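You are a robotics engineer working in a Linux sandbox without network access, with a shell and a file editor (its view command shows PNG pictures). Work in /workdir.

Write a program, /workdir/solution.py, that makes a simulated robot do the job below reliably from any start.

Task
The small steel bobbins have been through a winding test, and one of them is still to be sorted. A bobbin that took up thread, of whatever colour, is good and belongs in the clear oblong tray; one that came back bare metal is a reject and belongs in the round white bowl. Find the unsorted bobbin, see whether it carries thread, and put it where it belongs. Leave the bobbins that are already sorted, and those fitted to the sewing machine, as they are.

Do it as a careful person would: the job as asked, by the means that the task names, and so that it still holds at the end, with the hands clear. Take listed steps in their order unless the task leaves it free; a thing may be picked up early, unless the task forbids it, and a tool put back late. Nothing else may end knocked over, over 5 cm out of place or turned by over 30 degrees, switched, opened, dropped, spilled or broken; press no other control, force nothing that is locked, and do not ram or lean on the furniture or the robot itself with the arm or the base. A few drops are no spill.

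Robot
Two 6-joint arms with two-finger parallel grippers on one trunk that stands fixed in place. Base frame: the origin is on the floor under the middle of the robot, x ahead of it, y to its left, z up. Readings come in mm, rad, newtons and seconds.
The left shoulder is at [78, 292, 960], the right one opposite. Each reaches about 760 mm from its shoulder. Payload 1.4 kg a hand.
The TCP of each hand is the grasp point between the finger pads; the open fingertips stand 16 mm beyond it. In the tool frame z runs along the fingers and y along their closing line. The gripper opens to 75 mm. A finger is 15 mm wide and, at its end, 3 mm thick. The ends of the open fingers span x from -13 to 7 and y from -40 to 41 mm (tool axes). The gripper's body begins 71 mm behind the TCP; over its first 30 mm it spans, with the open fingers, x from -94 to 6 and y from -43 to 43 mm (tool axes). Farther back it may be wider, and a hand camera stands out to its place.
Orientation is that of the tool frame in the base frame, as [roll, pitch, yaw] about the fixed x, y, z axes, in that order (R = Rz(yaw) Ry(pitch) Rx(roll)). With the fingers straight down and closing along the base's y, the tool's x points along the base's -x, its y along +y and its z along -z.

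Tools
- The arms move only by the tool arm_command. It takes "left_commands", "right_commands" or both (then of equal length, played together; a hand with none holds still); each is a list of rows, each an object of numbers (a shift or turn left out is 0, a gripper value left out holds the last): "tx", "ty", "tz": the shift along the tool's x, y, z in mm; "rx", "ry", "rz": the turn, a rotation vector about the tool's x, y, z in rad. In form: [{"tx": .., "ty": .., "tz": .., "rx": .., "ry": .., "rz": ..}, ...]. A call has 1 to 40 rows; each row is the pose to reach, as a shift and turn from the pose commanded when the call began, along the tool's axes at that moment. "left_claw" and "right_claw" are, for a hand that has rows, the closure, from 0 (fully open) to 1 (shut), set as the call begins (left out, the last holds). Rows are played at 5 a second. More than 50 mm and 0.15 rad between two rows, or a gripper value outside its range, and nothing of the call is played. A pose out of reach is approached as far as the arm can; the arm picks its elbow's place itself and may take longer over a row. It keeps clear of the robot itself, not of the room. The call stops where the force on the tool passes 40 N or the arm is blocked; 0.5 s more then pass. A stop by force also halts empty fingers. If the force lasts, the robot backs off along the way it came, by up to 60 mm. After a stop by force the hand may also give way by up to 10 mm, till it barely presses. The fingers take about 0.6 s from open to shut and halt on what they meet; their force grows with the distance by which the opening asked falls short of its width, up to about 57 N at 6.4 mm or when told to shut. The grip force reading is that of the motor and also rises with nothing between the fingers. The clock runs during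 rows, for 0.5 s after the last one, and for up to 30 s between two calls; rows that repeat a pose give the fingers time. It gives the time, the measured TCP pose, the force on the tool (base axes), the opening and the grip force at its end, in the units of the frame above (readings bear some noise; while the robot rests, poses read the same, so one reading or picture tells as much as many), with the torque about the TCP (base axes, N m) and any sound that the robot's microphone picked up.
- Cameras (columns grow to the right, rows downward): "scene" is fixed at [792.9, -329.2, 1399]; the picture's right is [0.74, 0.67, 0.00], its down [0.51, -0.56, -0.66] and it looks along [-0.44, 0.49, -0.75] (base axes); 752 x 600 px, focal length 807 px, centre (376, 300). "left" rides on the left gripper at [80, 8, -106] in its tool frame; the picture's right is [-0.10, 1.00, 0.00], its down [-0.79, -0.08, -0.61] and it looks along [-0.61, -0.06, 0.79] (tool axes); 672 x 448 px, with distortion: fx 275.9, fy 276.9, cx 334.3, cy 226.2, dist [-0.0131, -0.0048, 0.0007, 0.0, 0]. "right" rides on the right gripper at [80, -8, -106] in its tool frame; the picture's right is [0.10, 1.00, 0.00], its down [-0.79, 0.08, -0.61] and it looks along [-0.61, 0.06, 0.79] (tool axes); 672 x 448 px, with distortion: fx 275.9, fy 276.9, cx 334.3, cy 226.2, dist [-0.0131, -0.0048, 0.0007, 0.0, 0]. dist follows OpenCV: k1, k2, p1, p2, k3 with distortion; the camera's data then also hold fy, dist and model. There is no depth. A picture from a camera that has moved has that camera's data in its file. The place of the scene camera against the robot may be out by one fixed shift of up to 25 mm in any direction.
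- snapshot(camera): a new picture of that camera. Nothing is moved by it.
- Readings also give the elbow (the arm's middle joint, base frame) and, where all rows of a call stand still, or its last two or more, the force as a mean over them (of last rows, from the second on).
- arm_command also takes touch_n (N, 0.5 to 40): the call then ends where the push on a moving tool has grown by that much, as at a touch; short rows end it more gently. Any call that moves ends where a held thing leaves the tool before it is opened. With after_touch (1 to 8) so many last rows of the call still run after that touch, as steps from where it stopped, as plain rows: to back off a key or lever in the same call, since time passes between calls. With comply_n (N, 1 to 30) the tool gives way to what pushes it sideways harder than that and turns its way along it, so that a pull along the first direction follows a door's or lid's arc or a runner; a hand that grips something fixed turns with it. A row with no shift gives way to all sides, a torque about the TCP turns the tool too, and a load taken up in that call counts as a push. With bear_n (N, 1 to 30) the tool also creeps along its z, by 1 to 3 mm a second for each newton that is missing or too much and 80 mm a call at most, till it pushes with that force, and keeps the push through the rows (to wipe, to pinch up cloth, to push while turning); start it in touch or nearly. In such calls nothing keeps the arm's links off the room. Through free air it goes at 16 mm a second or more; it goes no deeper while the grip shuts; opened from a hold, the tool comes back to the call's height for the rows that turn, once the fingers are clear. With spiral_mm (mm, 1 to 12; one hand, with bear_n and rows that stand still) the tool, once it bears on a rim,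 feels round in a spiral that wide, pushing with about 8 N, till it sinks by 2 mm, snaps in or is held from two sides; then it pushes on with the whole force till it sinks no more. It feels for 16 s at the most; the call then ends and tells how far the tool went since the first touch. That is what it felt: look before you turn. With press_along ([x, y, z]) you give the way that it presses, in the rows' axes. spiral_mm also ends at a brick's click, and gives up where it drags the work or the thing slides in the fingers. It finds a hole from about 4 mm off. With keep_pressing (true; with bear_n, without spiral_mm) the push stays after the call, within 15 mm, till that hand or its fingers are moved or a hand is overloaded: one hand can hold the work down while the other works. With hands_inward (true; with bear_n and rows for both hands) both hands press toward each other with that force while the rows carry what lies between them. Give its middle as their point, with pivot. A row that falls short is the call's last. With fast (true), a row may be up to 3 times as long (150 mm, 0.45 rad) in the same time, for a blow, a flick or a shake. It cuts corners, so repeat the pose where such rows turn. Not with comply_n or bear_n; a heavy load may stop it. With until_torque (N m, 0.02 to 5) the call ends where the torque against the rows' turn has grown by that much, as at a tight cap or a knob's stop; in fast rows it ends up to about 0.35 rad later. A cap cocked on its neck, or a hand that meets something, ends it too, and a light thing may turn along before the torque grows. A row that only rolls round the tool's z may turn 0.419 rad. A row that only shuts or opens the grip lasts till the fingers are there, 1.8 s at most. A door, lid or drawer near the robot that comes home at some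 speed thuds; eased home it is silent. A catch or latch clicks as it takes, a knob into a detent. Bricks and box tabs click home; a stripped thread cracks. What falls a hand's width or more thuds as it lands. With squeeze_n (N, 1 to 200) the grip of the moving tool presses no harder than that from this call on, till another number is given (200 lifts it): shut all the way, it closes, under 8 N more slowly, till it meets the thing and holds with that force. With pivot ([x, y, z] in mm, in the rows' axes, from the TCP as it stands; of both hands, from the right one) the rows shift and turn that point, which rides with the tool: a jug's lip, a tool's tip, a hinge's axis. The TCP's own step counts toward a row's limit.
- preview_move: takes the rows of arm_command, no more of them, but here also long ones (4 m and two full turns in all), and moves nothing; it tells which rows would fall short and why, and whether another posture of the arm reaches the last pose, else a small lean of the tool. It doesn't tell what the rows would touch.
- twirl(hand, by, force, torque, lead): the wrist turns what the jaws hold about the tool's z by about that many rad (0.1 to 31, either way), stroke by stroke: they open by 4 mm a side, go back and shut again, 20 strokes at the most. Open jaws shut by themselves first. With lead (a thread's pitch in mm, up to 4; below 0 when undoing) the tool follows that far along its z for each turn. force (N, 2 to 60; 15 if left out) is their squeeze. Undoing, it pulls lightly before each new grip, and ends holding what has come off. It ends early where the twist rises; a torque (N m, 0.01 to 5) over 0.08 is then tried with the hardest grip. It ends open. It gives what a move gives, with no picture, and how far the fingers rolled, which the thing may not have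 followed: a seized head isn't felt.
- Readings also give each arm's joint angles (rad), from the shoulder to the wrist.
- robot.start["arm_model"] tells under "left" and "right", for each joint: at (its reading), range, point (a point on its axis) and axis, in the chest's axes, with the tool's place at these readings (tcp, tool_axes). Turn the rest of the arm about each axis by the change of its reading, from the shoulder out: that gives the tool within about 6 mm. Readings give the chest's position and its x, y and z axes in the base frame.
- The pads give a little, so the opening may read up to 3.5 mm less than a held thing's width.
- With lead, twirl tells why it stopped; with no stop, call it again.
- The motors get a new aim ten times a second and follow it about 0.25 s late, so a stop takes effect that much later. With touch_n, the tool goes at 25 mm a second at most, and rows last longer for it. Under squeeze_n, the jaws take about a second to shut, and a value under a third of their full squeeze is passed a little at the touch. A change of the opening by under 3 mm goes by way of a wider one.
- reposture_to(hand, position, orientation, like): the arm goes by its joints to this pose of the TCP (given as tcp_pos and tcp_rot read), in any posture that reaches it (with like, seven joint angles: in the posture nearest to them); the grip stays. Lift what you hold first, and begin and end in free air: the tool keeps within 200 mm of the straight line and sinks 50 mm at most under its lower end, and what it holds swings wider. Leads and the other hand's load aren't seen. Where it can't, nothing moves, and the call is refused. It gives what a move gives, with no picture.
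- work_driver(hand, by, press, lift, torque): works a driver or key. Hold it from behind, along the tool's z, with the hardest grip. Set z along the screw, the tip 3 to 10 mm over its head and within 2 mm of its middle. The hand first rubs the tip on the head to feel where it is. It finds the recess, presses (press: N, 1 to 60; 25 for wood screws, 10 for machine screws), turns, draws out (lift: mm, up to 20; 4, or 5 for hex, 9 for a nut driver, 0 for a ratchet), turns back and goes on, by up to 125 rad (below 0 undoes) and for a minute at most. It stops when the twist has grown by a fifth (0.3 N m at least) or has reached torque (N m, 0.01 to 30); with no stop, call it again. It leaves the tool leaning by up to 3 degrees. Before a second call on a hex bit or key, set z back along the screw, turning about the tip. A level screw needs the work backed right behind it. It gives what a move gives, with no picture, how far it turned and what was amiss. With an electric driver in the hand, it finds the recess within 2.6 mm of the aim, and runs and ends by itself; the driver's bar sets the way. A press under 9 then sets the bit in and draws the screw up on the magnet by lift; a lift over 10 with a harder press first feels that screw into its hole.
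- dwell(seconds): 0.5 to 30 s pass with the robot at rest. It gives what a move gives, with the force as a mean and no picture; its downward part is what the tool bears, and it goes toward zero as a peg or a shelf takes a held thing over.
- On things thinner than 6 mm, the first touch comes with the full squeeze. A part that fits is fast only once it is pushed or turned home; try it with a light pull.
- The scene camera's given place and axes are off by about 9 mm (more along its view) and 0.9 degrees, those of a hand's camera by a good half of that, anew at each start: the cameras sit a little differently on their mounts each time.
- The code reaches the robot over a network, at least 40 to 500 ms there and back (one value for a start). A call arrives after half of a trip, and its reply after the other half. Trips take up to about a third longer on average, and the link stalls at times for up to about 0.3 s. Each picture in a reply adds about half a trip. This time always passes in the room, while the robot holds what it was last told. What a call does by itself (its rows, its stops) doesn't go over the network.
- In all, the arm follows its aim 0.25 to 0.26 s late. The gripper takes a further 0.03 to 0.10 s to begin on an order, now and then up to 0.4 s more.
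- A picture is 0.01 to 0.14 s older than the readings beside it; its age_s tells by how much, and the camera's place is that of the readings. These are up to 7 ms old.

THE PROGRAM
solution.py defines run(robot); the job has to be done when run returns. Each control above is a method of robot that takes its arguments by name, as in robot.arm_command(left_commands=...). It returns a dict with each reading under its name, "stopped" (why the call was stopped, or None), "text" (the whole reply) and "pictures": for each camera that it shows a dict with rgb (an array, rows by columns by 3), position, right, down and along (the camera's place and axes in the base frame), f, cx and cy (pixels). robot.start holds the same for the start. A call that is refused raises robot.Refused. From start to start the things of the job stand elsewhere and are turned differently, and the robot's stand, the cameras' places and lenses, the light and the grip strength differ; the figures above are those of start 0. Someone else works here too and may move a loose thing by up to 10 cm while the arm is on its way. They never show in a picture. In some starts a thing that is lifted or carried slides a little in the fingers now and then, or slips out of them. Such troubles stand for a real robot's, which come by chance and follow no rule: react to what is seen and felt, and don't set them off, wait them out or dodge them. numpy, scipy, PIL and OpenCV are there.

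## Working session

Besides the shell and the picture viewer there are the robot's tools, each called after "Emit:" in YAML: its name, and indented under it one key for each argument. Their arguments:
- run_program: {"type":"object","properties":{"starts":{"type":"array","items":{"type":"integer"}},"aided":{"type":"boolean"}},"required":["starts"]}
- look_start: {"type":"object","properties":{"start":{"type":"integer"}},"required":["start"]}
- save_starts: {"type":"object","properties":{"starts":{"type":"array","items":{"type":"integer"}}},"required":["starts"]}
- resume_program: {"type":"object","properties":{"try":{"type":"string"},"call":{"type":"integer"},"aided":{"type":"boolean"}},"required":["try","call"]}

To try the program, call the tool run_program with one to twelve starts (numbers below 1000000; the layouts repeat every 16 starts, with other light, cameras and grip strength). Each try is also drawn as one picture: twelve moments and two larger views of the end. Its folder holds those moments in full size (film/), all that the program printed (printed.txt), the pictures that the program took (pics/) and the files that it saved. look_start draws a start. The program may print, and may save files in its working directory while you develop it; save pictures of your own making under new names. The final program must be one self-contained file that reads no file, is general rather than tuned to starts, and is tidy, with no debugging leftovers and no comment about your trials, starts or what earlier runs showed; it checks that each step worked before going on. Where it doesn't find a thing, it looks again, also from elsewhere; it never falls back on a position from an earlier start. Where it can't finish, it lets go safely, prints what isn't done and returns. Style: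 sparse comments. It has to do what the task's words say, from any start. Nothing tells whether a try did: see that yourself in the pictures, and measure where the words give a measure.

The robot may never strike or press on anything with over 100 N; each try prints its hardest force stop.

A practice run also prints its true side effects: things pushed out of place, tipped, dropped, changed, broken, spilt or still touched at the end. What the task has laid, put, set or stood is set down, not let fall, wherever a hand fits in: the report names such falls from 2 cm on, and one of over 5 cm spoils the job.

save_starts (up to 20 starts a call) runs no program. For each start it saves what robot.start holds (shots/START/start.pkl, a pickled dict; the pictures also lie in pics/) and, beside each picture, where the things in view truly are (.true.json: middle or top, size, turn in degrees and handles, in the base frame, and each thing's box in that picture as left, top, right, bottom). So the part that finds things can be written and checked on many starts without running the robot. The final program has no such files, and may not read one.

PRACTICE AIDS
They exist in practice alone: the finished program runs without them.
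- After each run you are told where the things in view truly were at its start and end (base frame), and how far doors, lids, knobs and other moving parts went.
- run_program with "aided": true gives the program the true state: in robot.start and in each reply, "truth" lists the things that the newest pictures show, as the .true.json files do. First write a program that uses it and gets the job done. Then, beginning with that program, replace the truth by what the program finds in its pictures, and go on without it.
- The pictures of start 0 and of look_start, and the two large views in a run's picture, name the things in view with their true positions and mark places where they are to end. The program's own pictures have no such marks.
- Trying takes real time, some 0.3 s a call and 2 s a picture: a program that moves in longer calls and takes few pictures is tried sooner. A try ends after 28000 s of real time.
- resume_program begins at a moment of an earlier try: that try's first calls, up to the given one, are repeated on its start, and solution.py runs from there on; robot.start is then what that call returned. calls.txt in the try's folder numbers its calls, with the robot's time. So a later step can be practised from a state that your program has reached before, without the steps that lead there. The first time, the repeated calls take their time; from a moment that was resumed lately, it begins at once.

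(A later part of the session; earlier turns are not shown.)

View /workdir/v/t.png

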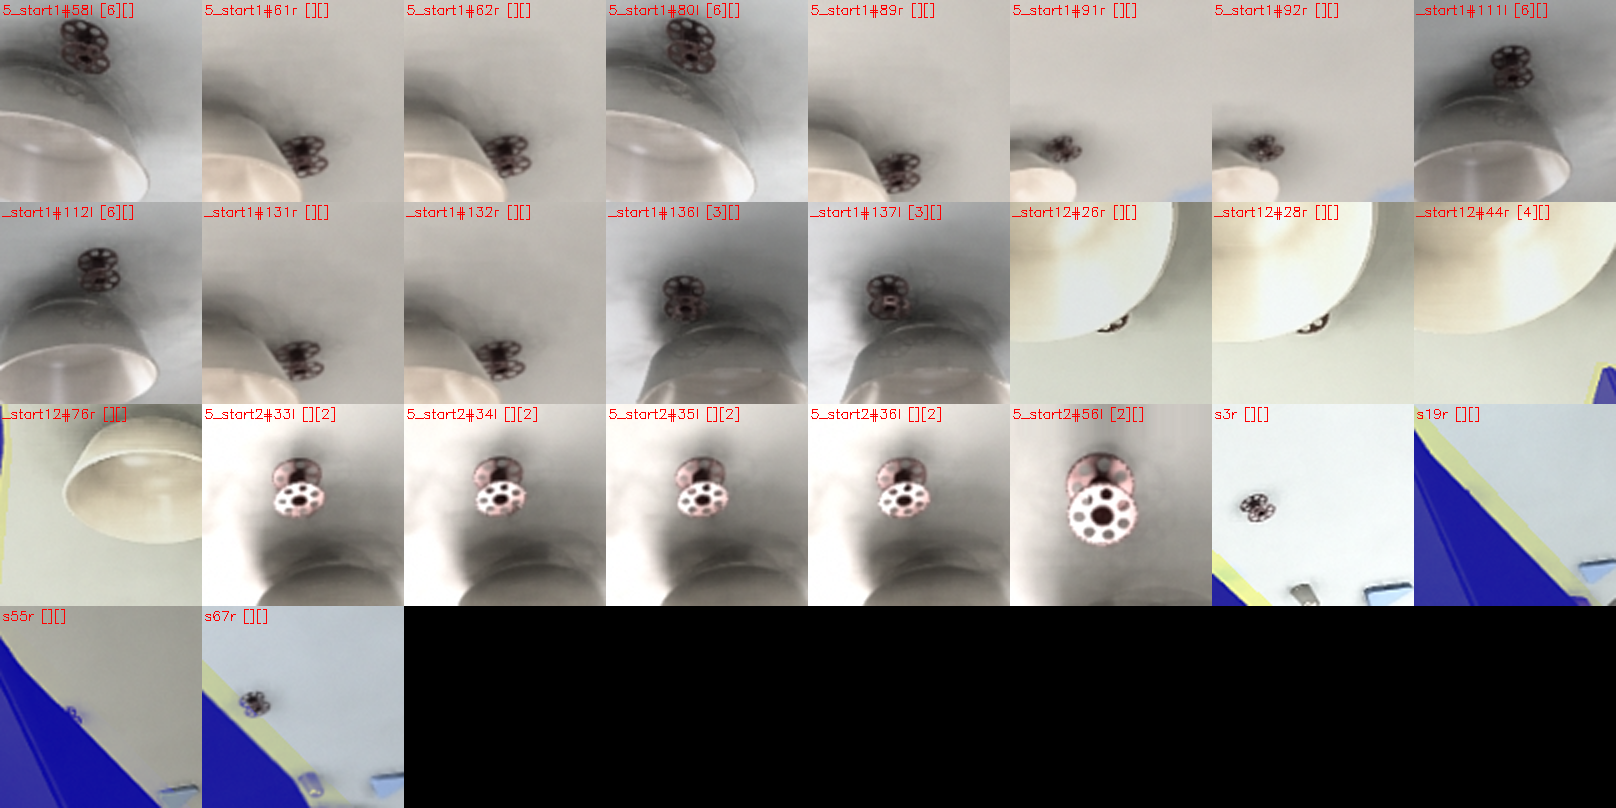

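```bash
cd /workdir && ls && cat mk.sh && wc -l p?.py && cat p1.py
```

```text
bank.pkl
bank.py
c.py
dbg.py
dev_ok1.py
dev_ok2.py
exlib.py
f.py
g.py
j.py
kin.py
main.py
mk.sh
mkx.py
mont.py
o.pkl
o1.pkl
o13.pkl
p1.py
p2.py
p3.py
p4.py
p5.py
pics
rl.py
rp.py
runs
shots
sol.py
solution.py
start0
t1.py
t10.py
t11.py
t12.py
t13.py
t14.py
t15.py
t16.py
t17.py
t18.py
t19.py
t2.py
t20.py
t21.py
t22.py
t23.py
t24.py
t25.py
t26.py
t3.py
t4.py
t5.py
t6.py
t7.py
t8.py
t9.py
tile.py
tr.py
v
vis.py
vis_ok1.py
wound.pkl
x.py
xbody.py
z.py
cat p1.py p2.py p3.py p4.py p5.py > sol.py; cat sol.py dbg.py $@ > solution.py; python3 -m pyflakes sol.py 2>&1 | head -5
  336 p1.py
  189 p2.py
   35 p3.py
  225 p4.py
  316 p5.py
 1101 total
"""Sorts the loose bobbin: a wound one into the clear tray, a bare one into the white bowl."""

import copy
import itertools

import cv2
import numpy as np
from numpy.lib.stride_tricks import sliding_window_view
from scipy.ndimage import gaussian_filter1d
from scipy.optimize import least_squares
from scipy.spatial.transform import Rotation

# Lengths are in mm, tilts in degrees.
UP = np.array([0.0, 0.0, 1.0])
TABLE_Z = 750.0
WORK_AREA = (230.0, 950.0, -480.0, 440.0)

BOBBIN_R, BOBBIN_H, FLANGE = 10.25, 11.4, 0.25
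HUB_R, BORE_R, HOLES, HOLE_RING, HOLE_R = 3.45, 2.6, 7, 7.0, 2.15
THREAD_R, THREAD_RADII = 8.4, (6.5, 7.5, 8.4, 9.3)
FAINT_MATCH, FAR_MATCH, CLOSE_MATCH, FINE_GRAIN = 0.25, 0.45, 0.5, 0.62
WIDE_RANGES, CLOSE_RANGES = (0.82, 0.88, 0.94, 1.0, 1.06, 1.13, 1.2), (0.96, 1.0, 1.04)

ARM_FOOT = {"left": np.array([60.0, 300.0]), "right": np.array([60.0, -300.0])}
SHOULDER_Z, SHOULDER_OUT, WRIST_LINK = 960.0, 20.0, 74.0
JOINT_PLAY = np.array([3.0, 13.0, 0.0, 8.0, 6.0, 5.0, 4.0]) / 1000
EASY_STRETCH, FULL_STRETCH = 494.0, 505.0
LEAST_TILT, EASY_TILT, MOST_TILT = 22.0, 36.0, 46.0
ROW_KEYS = ("tx", "ty", "tz", "rx", "ry", "rz")

# Points in tool axes: the wrist's middle, the lowest corner of the fingers, a held bobbin's middle.
WRIST, TIP, HELD = np.array([-44.0, 0, -166.0]), np.array([7.0, 0, 16.0]), np.array([2.5, 0, 14.0])
WIDE, NARROW, LOOSE, LEAST_HELD, SQUEEZE = 75.0, 42.0, 27.0, 5.0, 20.0
TIP_HEIGHT, CARRY = 2.0, 60.0
RELAY_COST, ROUNDS = 35.0, 12

# Places to look from, for the left hand: x, y, height over the table, tilt.
LOOKOUTS = ((400, 200, 190, 15), (400, 20, 190, 15), (500, 0, 150, 28), (490, 200, 190, 45))


def unit(v):
    return v / np.linalg.norm(v, axis=-1, keepdims=True)


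def across(axis):
    a = unit(np.cross(axis, [1.0, 0, 0] if abs(axis[0]) < 0.8 else [0, 1.0, 0]))
    return a, np.cross(axis, a)


def flat_dist(a, b):
    return float(np.hypot(a[0] - b[0], a[1] - b[1]))


def area_around(point, radius):
    return point[0] - radius, point[0] + radius, point[1] - radius, point[1] + radius


def blur(image, sigma):
    return cv2.GaussianBlur(image, (0, 0), sigma)


def ring_kernel(inner, outer):
    r = np.hypot(*np.mgrid[-int(outer):int(outer) + 1, -int(outer):int(outer) + 1])
    k = ((r >= inner) & (r <= outer)).astype(np.float32)
    return k / k.sum()


def peaks(score, least, spacing, most):
    score, found = score.copy(), []
    while len(found) < most and score.max() > least:
        i, j = np.unravel_index(score.argmax(), score.shape)
        found.append((i, j))
        cv2.circle(score, (int(j), int(i)), int(spacing), -1e3, -1)
    return found


class View:
    """A picture and its camera, in the base frame as the robot reads it."""

    def __init__(self, pic):
        self.rgb = np.asarray(pic["rgb"], np.float32)
        self.grey = self.rgb.mean(2)
        self.pos = np.array(pic["position"], float)
        self.axes = np.array([pic["right"], pic["down"], pic["along"]], float)
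        self.f = np.array([pic["f"], pic.get("fy", pic["f"])], float)
        self.c = np.array([pic["cx"], pic["cy"]], float)
        self.dist = np.array(pic.get("dist", np.zeros(5)), float)
        self.free = np.ones(self.grey.shape, np.float32)
        self.table = self._table_colour()

    def _table_colour(self):
        _, colours, seen = self.from_above(TABLE_Z, 6.0)
        shades = colours[seen] if seen.sum() > 50 else self.rgb.reshape(-1, 3)
        grey = shades.mean(1)
        return np.median(shades[grey >= np.percentile(grey, 60)], 0) + 1

    def _bend(self, xy):
        k1, k2, p1, p2, k3 = self.dist
        x, y = xy[..., 0], xy[..., 1]
        r2 = np.minimum(x * x + y * y, 3.0)
        g = r2 * (k1 + r2 * (k2 + r2 * k3))
        return np.stack([x * g + 2 * p1 * x * y + p2 * (r2 + 2 * x * x),
                         y * g + p1 * (r2 + 2 * y * y) + 2 * p2 * x * y], -1)

    def scale(self, p):
        """Pixels per millimetre at p."""
        return self.f[0] / max((p - self.pos) @ self.axes[2], 30.0)

    def pixel(self, p):
        q = (p - self.pos) @ self.axes.T
        xy = np.clip(q[..., :2] / np.maximum(q[..., 2:], 1e-3), -3, 3)
        return (xy + self._bend(xy)) * self.f + self.c

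    def ray(self, uv):
        xy = seen = (np.asarray(uv, float) - self.c) / self.f
        for _ in range(4):
            xy = seen - self._bend(xy)
        return unit(np.concatenate([xy, np.ones_like(xy[..., :1])], -1) @ self.axes)

    def sample(self, image, uv):
        uv = uv.astype(np.float32)
        return cv2.remap(image, uv[..., 0], uv[..., 1], cv2.INTER_LINEAR)

    def from_above(self, z, step, area=WORK_AREA):
        """The level z as a map: its points, their colours, and which of them are in view."""
        x, y = np.meshgrid(np.arange(area[0], area[1], step), np.arange(area[2], area[3], step),
                           indexing="ij")
        points = np.dstack([x, y, np.full_like(x, z)])
        uv = self.pixel(points)
        return points, self.sample(self.rgb, uv), self.sample(self.free, uv) > 0.99


def range_ratio(view, point, z):
    return (view.pos[2] - point[2]) / max(view.pos[2] - z, 1.0)


def on_level(view, point, z):
    """Where the line of sight through the point meets the level z."""
    return view.pos + (point - view.pos) / max(range_ratio(view, point, z), 0.1)


def like_table(colours, table):
    ratio = colours / table
    return (ratio.mean(-1) > 0.45) & (np.ptp(ratio, axis=-1) < 0.16 * ratio.mean(-1))


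def small_things(view, area, step=1.5):
    """Bobbin-sized spots that stand alone on the table, as (point, clutter around it)."""
    points, colours, seen = view.from_above(TABLE_Z + BOBBIN_H / 2, step, area)
    if seen.sum() < 500:
        return []
    colours[~seen] = np.median(colours[seen], 0)
    ground = cv2.medianBlur(colours.astype(np.uint8), 41).astype(np.float32) + 1
    change = colours / ground - 1
    odd = np.abs(change.mean(2)) + 1.5 * np.ptp(change, axis=2)
    odd = np.clip((odd - 0.07) / 0.25, 0, 1) * seen
    inside = cv2.filter2D(odd, -1, ring_kernel(0, 10 / step))
    around = cv2.filter2D(odd, -1, ring_kernel(22 / step, 38 / step))
    score = (inside - 1.5 * around) * (seen & like_table(ground, view.table))
    found = []
    for k in peaks(score, 0.15, 20 / step, 8):
        spot = points[k]
        for _ in range(3):
            weight = odd ** 2 * (np.linalg.norm(points - spot, axis=2) < 19) + 1e-12
            spot = np.tensordot(weight, points, 2) / weight.sum()
        found.append((spot, float(around[k])))
    return found


def bobbin_layers(rays, eye, centre, axis, spin, core, soft):
    """How much of each ray meets the near flange, the core's side, the far flange, core end, bore and rims."""
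    frame = np.array([*across(axis), axis])
    o, d = (frame @ (eye - centre)).tolist(), rays @ frame.T.astype(np.float32)
    side = 1.0 if o[2] >= 0 else -1.0
    height, foot = side * o[2], o[0] + 1j * o[1]
    dz = side * d[..., 2]
    slope = (d[..., 0] + 1j * d[..., 1]) / np.where(np.abs(dz) < 1e-4, 1e-4, dz)
    nearest = height - (foot * slope.conj()).real / np.maximum(np.abs(slope) ** 2, 1e-9)

    def at(h):
        return foot + slope * (h - height)

    def within(radius, low, high):
        return radius - np.abs(at(np.clip(nearest, low, high)))

    def cover(depth):
        return np.clip(0.5 + depth / soft, 0, 1)

    def flange(h):
        p, pitch = at(h) * complex(np.exp(-1j * spin)), 2 * np.pi / HOLES
        hole = np.abs(p - HOLE_RING * np.exp(1j * pitch * np.round(np.angle(p) / pitch)))
        return cover(np.minimum(within(BOBBIN_R, h - FLANGE, h + FLANGE), hole - HOLE_R))

    h = BOBBIN_H / 2 - FLANGE
    near, body, far = flange(h), cover(within(core, -h, h)), flange(-h)
    bore, end = [cover(radius - np.abs(at(h))) for radius in (BORE_R, core)]
    rim_near, rim_far = [cover(np.abs(at(k)) - BOBBIN_R + 0.5) for k in (h, -h)]
    far = far * (1 - near) * (1 - body)
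    return np.dstack([near * (1 - bore - rim_near), (1 - near) * (body - end), far * (1 - rim_far),
                      (1 - near) * end, near * bore, near * rim_near + far * rim_far]).astype(np.float32)


class BobbinFit:
    """Lays a drawn bobbin over the picture; the colours of its parts are left free."""

    def __init__(self, view, centre, axis=UP, core=HUB_R):
        self.view, self.core = view, core
        self.centre, self.axis, self.spin = np.array(centre, float), np.array(axis, float), 0.0
        self.match = 0.0

    def _window(self, step, reach, fine=1):
        """Points of a square around the centre that faces the camera."""
        half = int(reach / step)
        ticks = ((np.arange((2 * half + 1) * fine) + 0.5) / fine - 0.5 - half) * step
        a, b = across(unit(self.centre - self.view.pos))
        return self.centre + ticks[:, None, None] * a + ticks[None, :, None] * b

    def _cut(self, least_step, reach=16.0):
        view = self.view
        self.grain = 1 / view.scale(self.centre)
        self.step = max(least_step, 0.8 * self.grain)
        uv = view.pixel(self._window(self.step, reach))
        self.rays = unit(self._window(self.step, reach, 2) - view.pos).astype(np.float32)
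        x, y = np.meshgrid(*[np.linspace(-1, 1, len(uv), dtype=np.float32)] * 2)
        self.weight = view.sample(view.free, uv) * (x * x + y * y < 1.1)
        self.out, self.slopes = np.hypot(x, y), [x, y] if self.grain < FINE_GRAIN else []
        order = 4 if self.slopes else 1
        self.shading = np.dstack([x ** i * y ** j for i in range(order + 1) for j in range(order + 1 - i)])
        self.patch = self._flat(view.sample(view.rgb, uv))

    def _flat(self, image):
        return (image * self.weight[..., None]).reshape(self.weight.size, -1).astype(float)

    def _basis(self, centre, axis, spin, core=None):
        layers = bobbin_layers(self.rays, self.view.pos, centre, axis, spin, core or self.core,
                               0.6 * self.step)
        layers = cv2.resize(layers, self.weight.shape, interpolation=cv2.INTER_AREA)
        layers = blur(layers, 0.65 * self.grain / self.step)
        solid = layers.sum(2)
        halo = blur(solid, 1.1 * self.grain / self.step) - solid
        sheen = [layers[..., k] * slope for k in range(3) for slope in self.slopes]
        ground = np.dstack([np.exp(-2.5 * self.out ** 2), self.shading]) * (1 - solid[..., None])
        return self._flat(np.dstack([layers, halo, *sheen, ground]))

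    def _misfit(self, basis):
        colours = np.linalg.solve(basis.T @ basis + 1e-3 * np.eye(basis.shape[1]), basis.T @ self.patch)
        return (basis @ colours - self.patch).ravel()

    def search(self, ranges, axes=None, slack=7.0):
        """Tries every shift within the slack at each range, axis and turn."""
        view = self.view
        self._cut(0.9)
        if self.weight.mean() < 0.3:
            return self
        n = len(self.weight)
        points = self._window(self.step, 16.0 + slack)
        uv = view.pixel(points)
        wide, free = view.sample(view.rgb, uv), view.sample(view.free, uv) > 0.99
        wide[~free] = np.median(wide[free], 0)
        shifted = sliding_window_view(wide, (n, n), (0, 1)) * self.weight
        count = len(shifted)
        shifted = shifted.reshape(-1, n * n).astype(float)
        smooth = np.linalg.qr(self._flat(self.shading))[0]
        shifted -= shifted @ smooth @ smooth.T
        best, middle = -1.0, self.centre
        for scale in ranges:
            for axis in [self.axis] if axes is None else axes:
                for spin in np.arange(5) * 2 * np.pi / HOLES / 5:
                    basis = self._basis(view.pos + scale * (middle - view.pos), axis, spin)[:, :-smooth.shape[1]]
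                    parts = np.linalg.qr(basis - smooth @ (smooth.T @ basis))[0]
                    gain = np.square(shifted @ parts).reshape(count * count, -1).sum(1)
                    k = gain.argmax()
                    if gain[k] > best:
                        best, spot = gain[k], points[k // count + n // 2, k % count + n // 2]
                        self.centre, self.axis, self.spin = view.pos + scale * (spot - view.pos), axis, spin
        self._cut(0.9)
        return self._judge()

    def _detail(self, basis):
        """The fine detail that this basis leaves unexplained."""
        image, w = self._misfit(basis).reshape(*self.weight.shape, 3), np.dstack([self.weight] * 3)
        sigma = max(2.5, 1.5 * self.grain) / self.step
        return np.square(image - w * blur(image, sigma) / (blur(w, sigma) + 1e-6)).sum()

    def _judge(self):
        """Sets match: how much better the drawing explains the detail than a plain lump would."""
        lump = self._basis(self.centre, self.axis, self.spin, BOBBIN_R)
        plain = self._detail(np.column_stack([lump[:, :6].sum(1), lump[:, 6:]]))
        self.misfit = self._detail(self._basis(self.centre, self.axis, self.spin))
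        self.match = float((plain - self.misfit) / (plain + 3e-4 * np.square(self.patch).sum() + 1.0))
        return self

    def pair_flanges(self):
        """Refines the fit, and tries it a flange higher and lower, as a real flange fits either drawn one."""
        self.refine()._cut(0.7, 27.0)
        centres = self.centre + np.outer([0, 1, -1], (BOBBIN_H - 2 * FLANGE) * self.axis)
        best = np.argmin([self._detail(self._basis(c, self.axis, self.spin)) for c in centres])
        self.centre = centres[best]
        return self.refine()

    def stands_clear(self):
        """Whether the ground is of one shade all round."""
        rings = (self.out > 0.92) & (self.weight > 0.99)
        grey = self.patch[rings.ravel()].mean(1)
        return self.weight.mean() > 0.55 and np.percentile(grey, 15) > 0.55 * np.percentile(grey, 85)

    def refine(self, lean=0.08):
        self._cut(0.5)
        sight = self.centre - self.view.pos
        shifts = np.array([*np.array(across(unit(sight))) * self.grain, 0.04 * sight])
        tilts = 0.06 * np.array(across(self.axis))
        stiff = np.array([0.02, 0.02, 0.15, 0.06 / lean, 0.06 / lean, 0.05]) ** 2

        def pose(x):
            return self.centre + x[:3] @ shifts, unit(self.axis + x[3:5] @ tilts), self.spin + 0.1 * x[5]

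        def error(x):
            return self._misfit(self._basis(*pose(x)))

        x = np.zeros(6)
        now = error(x)
        for _ in range(10):
            slopes = np.array([error(x + e) - now for e in 0.1 * np.eye(6)]) / 0.1
            prior = stiff * (now @ now) / 60 + 1e-6
            step = -np.linalg.solve(slopes @ slopes.T + np.diag(prior), slopes @ now + prior * x)
            step /= max(1.0, np.abs(step).max() / 2)
            new = error(x + step)
            if new @ new + prior @ (x + step) ** 2 >= now @ now + prior @ x ** 2:
                break
            x, now = x + step, new
            if np.abs(step).max() < 0.04:
                break
        self.centre, self.axis, self.spin = pose(x)
        return self._judge()
```

```bash
cd /workdir && cat p2.py p3.py
```

```text
def examine(view, point, axis=UP, ranges=WIDE_RANGES, slack=7.0):
    """The best drawing of a bare or wound bobbin near the point."""
    fits = []
    for core in (HUB_R, THREAD_R):
        fit = BobbinFit(view, point, axis, core).search(ranges, slack=slack)
        fits.append(fit.pair_flanges() if fit.match > 0.15 else fit)
        if fit.match > 0.6:
            break
    return max(fits, key=lambda f: f.match)


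def examine_on_rims(view, point, ranges=(0.85, 0.93, 1.0), slack=7.0):
    axes = [np.array([np.cos(a), np.sin(a), 0.0]) for a in np.arange(12) * np.pi / 12]
    fits = [BobbinFit(view, point, core=core).search(ranges, axes, slack) for core in (HUB_R, THREAD_R)]
    fit = max(fits, key=lambda f: f.match)
    return fit.refine(0.2) if fit.match > 0.1 else fit


def thread_evidence(fit):
    """Above 0 where a body of thread between the flanges explains the picture better than a hub."""
    misfits = []
    for core in (HUB_R, *THREAD_RADII):
        other = copy.copy(fit)
        other.core = core
        misfits.append(other.refine().misfit)
    return float(np.log(misfits[0] / min(misfits[1:])))


def foot_depth(axis):
    """How far a bobbin with this axis reaches below its middle."""
    return BOBBIN_H / 2 * abs(axis[2]) + BOBBIN_R * np.hypot(axis[0], axis[1]) * (abs(axis[2]) < 0.9)


def clear_table(view, point, radius):
    """Whether the picture shows nothing but table around the point."""
    _, colours, seen = view.from_above(point[2], 2.0, area_around(point, radius))
    if seen.mean() < 0.5:
        return False
    shade = blur(np.log(colours + 20), 1.0)
    rough = np.abs(np.gradient(shade, axis=(0, 1))).max((0, 3)) > 0.03
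    inner = cv2.erode(seen.astype(np.uint8), np.ones((7, 7))) > 0
    return like_table(colours, view.table)[seen].mean() > 0.98 and (rough & inner).sum() < 10


def rounded_outline(radius, half_length, half_width):
    ring = radius * np.exp(2j * np.pi * np.arange(120) / 120)
    return np.clip(ring.real, -half_length, half_length) + 1j * np.clip(ring.imag, -half_width, half_width)


def normals(outline):
    along = np.roll(outline, -1) - np.roll(outline, 1)
    return -1j * along / (np.abs(along) + 1e-9)


def spread(spots, centre, axis, heading):
    """Points of a vessel's rim plane, from spots given as along + 1j * across."""
    along = unit(np.cross([-np.sin(heading), np.cos(heading), 0.0], axis))
    return centre + np.multiply.outer(spots.real, along) + np.multiply.outer(spots.imag, np.cross(axis, along))


class Vessel:
    """The bowl or the tray: where its rim was last seen, and the place in it for the bobbin."""

    floor_height = 4.0

    def __init__(self):
        self.centre, self.axis, self.heading, self.place = None, UP, 0.0, 0j

    def floor(self):
        rim = spread(self.place, self.centre, self.axis, self.heading)
        return rim - (self.height - self.floor_height) * self.axis

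    def _guesses(self, view, area):
        """Likely outlines in the map of the rim's level, as (centre, heading, outline, strength)."""
        step = self.map_step
        points, colours, seen = view.from_above(TABLE_Z + self.height, step / 2, area)
        points, seen = points[::2, ::2], cv2.erode(seen.astype(np.uint8), np.ones((7, 7)))[::2, ::2] > 0
        gx, gy = np.gradient(blur(np.log(colours + 20), 1.0), axis=(0, 1))
        even, odd, power = [blur(g.sum(2), 1.0)[::2, ::2]
                            for g in (gx * gx - gy * gy, 2 * gx * gy, gx * gx + gy * gy)]
        even, odd = [g / (power + 1.5e-4) * seen for g in (even, odd)]
        shapes = [(heading, size * (self.outline.real + 1j * wider * self.outline.imag))
                  for heading, size, wider in itertools.product(self.headings, self.sizes, self.widenings)]
        best, which = np.zeros(seen.shape), np.zeros(seen.shape, int)
        for k, (heading, outline) in enumerate(shapes):
            band = (outline / step + np.outer([-0.65, 0, 0.65], normals(outline))) * np.exp(1j * heading)
            half = int(np.abs(band).max()) + 1
            kernel = np.zeros((2 * half + 1,) * 2, complex)
            np.add.at(kernel, tuple(np.round(part).astype(int) + half for part in (band.real, band.imag)),
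                      (normals(outline) * np.exp(1j * heading)) ** 2 / band.size)
            score = (cv2.filter2D(even, -1, kernel.real.copy(), borderType=0)
                     + cv2.filter2D(odd, -1, kernel.imag.copy(), borderType=0))
            which[score > best] = k
            best = np.maximum(best, score)
        return [(points[k], *shapes[which[k]], best[k]) for k in peaks(best, 0.2, 40 / step, 4)]

    def _fit(self, view, guess, heading, outline):
        """Fits the rim to the edges near a guess: its pose, and the shares of it found and in view."""
        shade = blur(np.log(view.grey + 20), 0.7)

        def pose(x):
            return guess + x[:3], unit(UP + [x[3], x[4], 0]), heading + x[5]

        def drawn(x):
            return view.pixel(spread(self.outline, *pose(x)))

        x, uv = np.zeros(6), view.pixel(spread(outline, guess, UP, heading))
        for reach in (6.0, 4.0, 3.0, 2.5):
            scale, out = view.scale(pose(x)[0]), normals(uv @ [1, 1j])
            out = np.column_stack([out.real, out.imag])
            offsets = np.arange(-1, 1.001, 0.05) * max(reach * scale, 3.0)
            probes = uv[:, None] + out[:, None] * offsets[:, None]
            usable = view.sample(view.free, probes).min(1) > 0.99
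            edges = np.abs(np.gradient(view.sample(shade, probes), offsets, axis=1))
            edges = gaussian_filter1d(edges, 1.0, axis=0, mode="wrap")
            found = offsets[edges.argmax(1)]
            good = usable & (edges.max(1) > 0.008) & (np.abs(found) < offsets[-2])
            if good.sum() < 30:
                return pose(x), 0.0, 0.0
            marks = uv + out * found[:, None]

            def gaps(x):
                miss = np.sum((drawn(x) - marks) * out, 1)[good]
                return np.r_[miss / max(0.6 * scale, 0.6), x / [25, 25, 25, 0.03, 0.03, 0.1]]

            fit = least_squares(gaps, x, loss="soft_l1", x_scale=[1, 1, 1, 0.02, 0.02, 0.02])
            x, uv = fit.x, drawn(fit.x)
        return pose(x), (np.abs(fit.fun[:-6]) < 2).sum() / len(uv), usable.mean()

    def _colours(self, view, pose, sizes):
        uv = view.pixel(spread(np.outer(sizes, self.outline), *pose))
        return view.sample(view.rgb, uv)[view.sample(view.free, uv) > 0.99]

    def find(self, view, near=None):
        """Tells whether the picture shows the vessel on the table, and takes its place from there."""
        best, best_score = None, self.least_score
        for *guess, strength in self._guesses(view, WORK_AREA if near is None else area_around(near, 210)):
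            pose, share, shown = self._fit(view, *guess)
            if share < 0.35 or shown < 0.5 or not 0.75 < range_ratio(view, pose[0], TABLE_Z + self.height) < 1.35:
                continue
            inside, around = self._colours(view, pose, (0.3, 0.5, 0.7)), self._colours(view, pose, (1.3, 1.55))
            if len(inside) < 30 or len(around) < 30 or like_table(around, view.table).mean() < 0.45:
                continue
            r, g, b = np.percentile(inside, self.floor_rank, 0) / view.table
            score = (strength + share) / shown ** 0.5 - 2 * max(0.72 - g, 0)
            if self.warmth[0] < r / b < self.warmth[1] and 0.48 < g / (r + b) < 0.535 and score > best_score:
                best, best_score = pose, score
        if best is not None:
            self.centre, self.axis, heading = best
            self.heading = heading + np.pi * np.round((self.heading - heading) / np.pi)
        return best is not None

    def covers(self, point):
        spot = (point - self.centre) @ [1, 1j, 0] * np.exp(-1j * self.heading)
        return bool((((spot - self.outline) / normals(self.outline)).real < 0).all())


class Bowl(Vessel):
    name, height, radius, most_tilt = "bowl", 41.0, 49.0, MOST_TILT
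    outline = rounded_outline(radius, radius, radius)
    map_step, headings, sizes, widenings = 2.0, (0.0,), (0.88, 0.94, 1.0, 1.06, 1.12), (1.0,)
    least_score, floor_rank, warmth = 1.1, 50, (0.95, 1.28)

    def gap(self, balls, table):
        """The least distance from these balls (x, y, z, radius) to the bowl."""
        out = np.hypot(*(balls[:, :2] - self.centre[:2]).T) - self.radius - 1
        over = balls[:, 2] - table - self.height
        return (np.hypot(np.maximum(out, 0), np.maximum(over, 0)) - balls[:, 3]).min()


class Tray(Vessel):
    name, height, most_tilt = "tray", 10.0, 66.0
    outline = rounded_outline(73.5, 66.5, 35.0)
    map_step, headings = 3.0, np.arange(24) * np.pi / 24
    sizes, widenings = (0.8, 0.87, 0.93, 1.0, 1.07, 1.15), (0.86, 1.0, 1.15)
    least_score, floor_rank, warmth = 1.3, 85, (0.88, 1.16)

    def choose_place(self, view):
        """Picks the emptiest place along the tray's middle; tells whether a bobbin has room there."""
        spots = np.add.outer(np.arange(-60.0, 61), 1j * np.arange(-14.0, 15))
        uv = view.pixel(spread(spots, self.centre - 3 * self.axis, self.axis, self.heading))
        shade = blur(np.log(view.sample(view.rgb, uv) + 20), 1.0)
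        rough = np.abs(np.gradient(shade, axis=0)).max(2) > 0.025
        taken = (rough | (view.sample(view.free, uv) < 0.99)).mean(1)
        taken = np.convolve(taken, np.ones(27) / 27, "valid")
        self.place = complex(np.mean(np.flatnonzero(taken <= taken.min() + 1e-3)) - len(taken) // 2)
        return taken[int(self.place.real) + len(taken) // 2] < 0.08


def fingertip_pixel(view, expected):
    """The end of the dark finger that points up the picture near the expected pixel."""
    corner = np.round(expected) - 30
    fine = np.dstack(np.meshgrid(*[np.arange(0, 64, 0.25)] * 2)) + corner
    grey = view.sample(view.grey, fine)
    dark, light = np.percentile(grey[-60:], 8), np.median(grey)
    if light < 1.6 * dark + 10:
        return None
    labels = cv2.connectedComponents((grey < 0.55 * dark + 0.45 * light).astype(np.uint8))[1]
    finger = labels == labels[-1, grey[-1].argmin()]
    rows = np.flatnonzero(finger.any(1))
    if not 8 < rows[0] < 220 or finger[rows[0]:rows[0] + 16].sum(1).max() > 48:
        return None
    end = slice(rows[0] + 4, rows[0] + 12)
    return np.array([fine[end][finger[end]][:, 0].mean(), fine[rows[0], 0, 1]])


def fingertip_offset(view, tcp, rot, opening):
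    """How far the hand's camera sits from its given place, judged by the two fingertips."""
    tips = tcp + (TIP + np.outer([-1, 1], [0, opening / 2 + 1.9, 0])) @ rot.T
    seen = [fingertip_pixel(view, view.pixel(tip)) for tip in tips]
    if any(uv is None for uv in seen):
        return None
    fit = least_squares(lambda x: (view.pixel(tips - rot @ x) - seen).ravel(), np.zeros(3))
    return fit.x if np.abs(fit.fun).max() < 1.5 and np.abs(fit.x).max() < 22 else None


def hide_gripper(view, tcp, rot, opening):
    finger = np.array([(7, -1, 18), (7, 5, 18), (-8, -1, 18), (-92, -1, -50), (3, 37, -58), (-92, 70, -63)])
    finger = finger + [0, opening / 2, 0]
    body = np.array([(3, 52, -63), (3, -52, -63), (-150, 130, -63), (-150, -130, -63)])
    for part in (finger, finger * [1, -1, 1], body):
        cv2.fillConvexPoly(view.free, cv2.convexHull(np.round(view.pixel(tcp + part @ rot.T)).astype(np.int32)), 0)
```

```bash
cd /workdir && cat p4.py
```

```text
def stance(side, point, tilt, yaw=0.0, roll=0.0):
    """Tool axes with the fingers leaning away from the arm's foot."""
    heading = np.degrees(np.arctan2(*(point[:2] - ARM_FOOT[side])[::-1])) + yaw
    lean = Rotation.from_euler("ZY", [heading, -tilt], degrees=True).as_matrix()
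    return lean @ np.diag([-1.0, 1.0, -1.0]) @ Rotation.from_euler("z", roll, degrees=True).as_matrix()


def stretch(side, tcp, rot):
    """The distance that upper arm and forearm have to span."""
    wrist = tcp + rot @ WRIST
    out = np.r_[unit(wrist[:2] - ARM_FOOT[side]), 0.0]
    along = unit((rot[:, 2] @ out) * out + rot[2, 2] * UP)
    return np.linalg.norm(wrist - WRIST_LINK * along - np.r_[ARM_FOOT[side], SHOULDER_Z] - SHOULDER_OUT * out)


def hand_balls(tcp, rot, opening):
    """Balls (x, y, z, radius) that cover the fingers, the body and, last, the camera."""
    g = opening / 2
    half = [(2, g + 1, 11, 5), (-4, g + 3, -3, 10), (-6, g + 7, -22, 13), (-28, g + 7, -22, 11),
            (-5, g + 15, -46, 15), (-45, g + 15, -48, 15), (-84, g + 12, -52, 13), (-5, 35, -78, 14),
            (-84, 35, -78, 14)]
    balls = np.array(half + [(x, -y, z, r) for x, y, z, r in half] + [(30, 0, -120, 16), (86, 0, -112, 24)])
    return np.c_[tcp + balls[:, :3] @ rot.T, balls[:, 3]]


def ahead_of(rot):
    return unit(np.cross(rot[:, 1], UP))


def grasp_tcp(centre, axis, rot):
    """The TCP that puts the pads round this bobbin."""
    return centre - 3.0 * ahead_of(rot) + (TIP_HEIGHT - foot_depth(axis)) * UP - rot @ TIP


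def plan_grasp(side, centre, axis, bowl, liked_tilt, tried):
    """The easiest (cost, axes) with which this hand gets at the bobbin, unlike those tried, or None."""
    plans, table = [], centre[2] - foot_depth(axis)
    for tilt, yaw in itertools.product(np.arange(5.0, MOST_TILT + 1), range(-60, 61, 15)):
        rot = stance(side, centre, tilt, yaw)
        tcp = grasp_tcp(centre, axis, rot)
        span, balls = stretch(side, tcp, rot), hand_balls(tcp, rot, NARROW)
        gap = bowl.gap(balls, table)
        if span > FULL_STRETCH or gap < 3:
            continue
        hidden = bowl.gap(np.c_[np.linspace(balls[-1, :3], centre, 12), np.full(12, 8)], table) < 0
        cost = (abs(tilt - liked_tilt) + 0.3 * abs(yaw) + 3 * max(tilt - EASY_TILT, 0)
                + 1.5 * max(span - EASY_STRETCH, 0) + 2 * max(25 - gap, 0) + 25 * hidden)
        cost += 30 * sum(np.trace(rot.T @ other) > 2.88 for other in tried)
        if abs(axis[2]) < 0.7:
            skew = np.degrees(np.arcsin(min(abs(rot[:, 1] @ axis), 1.0)))
            cost += 1.5 * min(skew + 4, 90 - skew)
        plans.append((cost, rot))
    return min(plans, key=lambda plan: plan[0], default=None)


def plan_release(side, point, middle=None, least_tilt=LEAST_TILT):
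    """The most upright (tilt, axes) that reaches the point.

    Far out the hand rolls its camera off the table, to the side from which it faces the given middle.
    """
    foot = np.r_[ARM_FOOT[side], 0.0]
    turn = 1.0 if middle is None else np.copysign(1.0, np.cross(middle - foot, point - foot)[2])
    for tilt in np.arange(max(least_tilt, LEAST_TILT), 90):
        rot = stance(side, point, tilt, roll=turn * tilt * (tilt > MOST_TILT))
        limit = EASY_STRETCH if tilt < MOST_TILT else FULL_STRETCH - 3
        if all(stretch(side, np.r_[point[:2], TABLE_Z + h] - rot @ HELD, rot) < limit for h in (10, 70)):
            break
    return tilt, rot


def twist(start, end):
    """The shift and turn, in base axes, from one (position, axes) to another."""
    return np.r_[end[0] - start[0], Rotation.from_matrix(end[1] @ start[1].T).as_rotvec()]


def twisted(pose, way):
    return pose[0] + way[:3], Rotation.from_rotvec(way[3:]).as_matrix() @ pose[1]


class Setback(Exception):
    """A step did not work; the job goes on from a fresh look."""


class Hopeless(Exception):
    """The job cannot be finished."""


class Arm:
    def __init__(self, robot, side):
        self.robot, self.side = robot, side
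        self.camera_offsets, self.load = [], None
        self._read(robot.start)
        self.command, self.attitude = (self.pos, self.rot), self.rot
        self.look(robot.start["pictures"][side])

    def _read(self, reply):
        self.pos = np.array(reply[self.side + "_tcp_pos"], float)
        self.rot = Rotation.from_euler("xyz", reply[self.side + "_tcp_rot"]).as_matrix()
        self.joints = np.array(reply[self.side + "_joint angles"], float)
        self.opening = float(reply[self.side + "_opening"])

    def _jacobian(self):
        model = self.robot.start["arm_model"][self.side]
        turn, shift, lines = np.eye(3), np.zeros(3), []
        for point, axis, angle in zip(model["point"], np.array(model["axis"]), self.joints - model["at"]):
            lines.append((turn @ point + shift, turn @ axis))
            step = Rotation.from_rotvec(angle * axis).as_matrix()
            turn, shift = turn @ step, shift + turn @ (point - step @ point)
        tcp = turn @ model["tcp"] + shift
        return np.array([np.r_[np.cross(axis, tcp - point), axis] for point, axis in lines]).T

    def _lead(self, way):
        """How far the command has to run ahead, as each joint trails it by its play."""
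        jacobian = self._jacobian()
        turns = np.linalg.lstsq(jacobian, way, rcond=None)[0]
        return jacobian @ (JOINT_PLAY * np.clip(turns / 0.003, -1, 1))

    def _play(self, rows, opening, options):
        options[self.side + "_commands"] = [dict(zip(ROW_KEYS, row.tolist())) for row in rows]
        if opening is not None:
            options[self.side + "_claw"] = 1 - opening / WIDE
        try:
            reply = self.robot.arm_command(**options)
        except self.robot.Refused as refusal:
            self.command = self.pos, self.rot
            raise Setback(f"a move was refused ({refusal})") from refusal
        self._read(reply)
        return reply

    def move(self, pos, rot=None, stride=30.0, opening=None, may_touch=False):
        """Goes in a straight line; tells whether it got there."""
        self.attitude = self.attitude if rot is None else rot
        start, goal = (self.pos, self.rot), (np.array(pos, float), self.attitude)
        way = twist(start, goal)
        count = np.clip(np.ceil(max(np.linalg.norm(way[:3]) / stride, np.linalg.norm(way[3:]) / 0.08)), 1, 34)
        t = np.linspace(0, 1, int(count) + 1)
        shares = np.r_[t - 0.45 * np.sin(2 * np.pi * t) / (2 * np.pi), 1.0]
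        path = [twisted(start, step) for step in np.outer(shares, way) + self._lead(way)]
        rows = [(twist(self.command, pose).reshape(2, 3) @ self.command[1]).ravel() for pose in path]
        reply = self._play(rows, opening, {})
        miss = twist(goal, (self.pos, self.rot))
        arrived = not reply["stopped"] and "out of reach" not in reply["text"] and np.linalg.norm(miss[:3]) < 30
        # A miss in free air is put down to the command, so that the next move makes up for it.
        self.command = twisted(path[-1], 0.5 * miss * (not may_touch)) if arrived else (self.pos, self.rot)
        if self.load is not None and self.opening < LEAST_HELD:
            self.load = None
            raise Setback("the bobbin slipped out")
        return arrived

    def go(self, pos, rot=None, **options):
        if not self.move(pos, rot, **options):
            raise Setback(f"the {self.side} hand did not get there")

    def settle(self, pos, within, tries=3):
        for _ in range(tries):
            self.go(pos, stride=15.0)
            if np.linalg.norm(pos - self.pos) < within:
                break

    def grip(self, opening):
        """Works the fingers until they are there or have halted."""
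        order = opening
        for _ in range(3):
            before = self.opening
            self._play(np.zeros((2, 6)), order, {"squeeze_n": SQUEEZE})
            if abs(self.opening - opening) < 2 or abs(self.opening - before) < 1:
                break
            order = None

    def within_reach(self, tcp, rot, limit=FULL_STRETCH):
        inward = np.r_[unit(ARM_FOOT[self.side] - tcp[:2]), 0.0]
        steps = (tcp + k * inward for k in range(0, 300, 3))
        return next((p for p in steps if stretch(self.side, p, rot) < limit), tcp)

    def rise(self, height):
        """Goes straight up till the TCP is about that high over the table."""
        if self.pos[2] < TABLE_Z + height - 10:
            self.move(self.within_reach(np.r_[self.pos[:2], TABLE_Z + height], self.attitude), stride=14.0)

    def park(self):
        target = np.r_[ARM_FOOT[self.side] * [1, 1.2] + [210, 0], 970.0]
        if np.linalg.norm(self.pos - target) > 40:
            self.rise(130)
            self.move(target, stance(self.side, target, 5))

    def tilt(self):
        return np.degrees(np.arccos(-self.attitude[2, 2]))

    def look(self, pic=None):
        view = View(pic or self.robot.snapshot(camera=self.side)["pictures"][self.side])
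        if self.opening > WIDE - 5:
            offset = fingertip_offset(view, self.pos, self.rot, self.opening)
            if offset is not None:
                self.camera_offsets.append(offset)
        if self.camera_offsets:
            view.pos = view.pos + self.rot @ np.median(self.camera_offsets, 0)
        hide_gripper(view, self.pos, self.rot, self.opening)
        return view

    def over(self, floor, rot, height=0.0):
        """The TCP with which the held bobbin is that high above the point."""
        centre, axis = self.load
        return floor + (foot_depth(rot @ axis) + height) * UP - rot @ centre

    def set_down(self, floor):
        """Lowers the held bobbin until the floor takes it, lets go, and tells where its middle is."""
        self.settle(self.over(floor, self.attitude, 8.0), within=3.0, tries=2)
        goal, stalls = self.over(floor, self.attitude), 0
        for _ in range(12):
            before = self.pos[2]
            self.go(np.r_[goal[:2], before - 3.5 - 1.5 * stalls], may_touch=True)
            stalls = stalls + 1 if before - self.pos[2] < 1.0 else 0
            height = self.pos[2] - goal[2]
            if stalls > (height > 2.0) + (height > 6.0) or height < -18:
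                break
        if height > 15:
            raise Setback("something is in the way below the hand")
        centre, self.load = self.pos + self.rot @ self.load[0], None
        self.grip(LOOSE)
        if self.opening < LOOSE - 4:
            raise Setback("the fingers did not open")
        self.rise(self.pos[2] - TABLE_Z + 70)
        return centre
```

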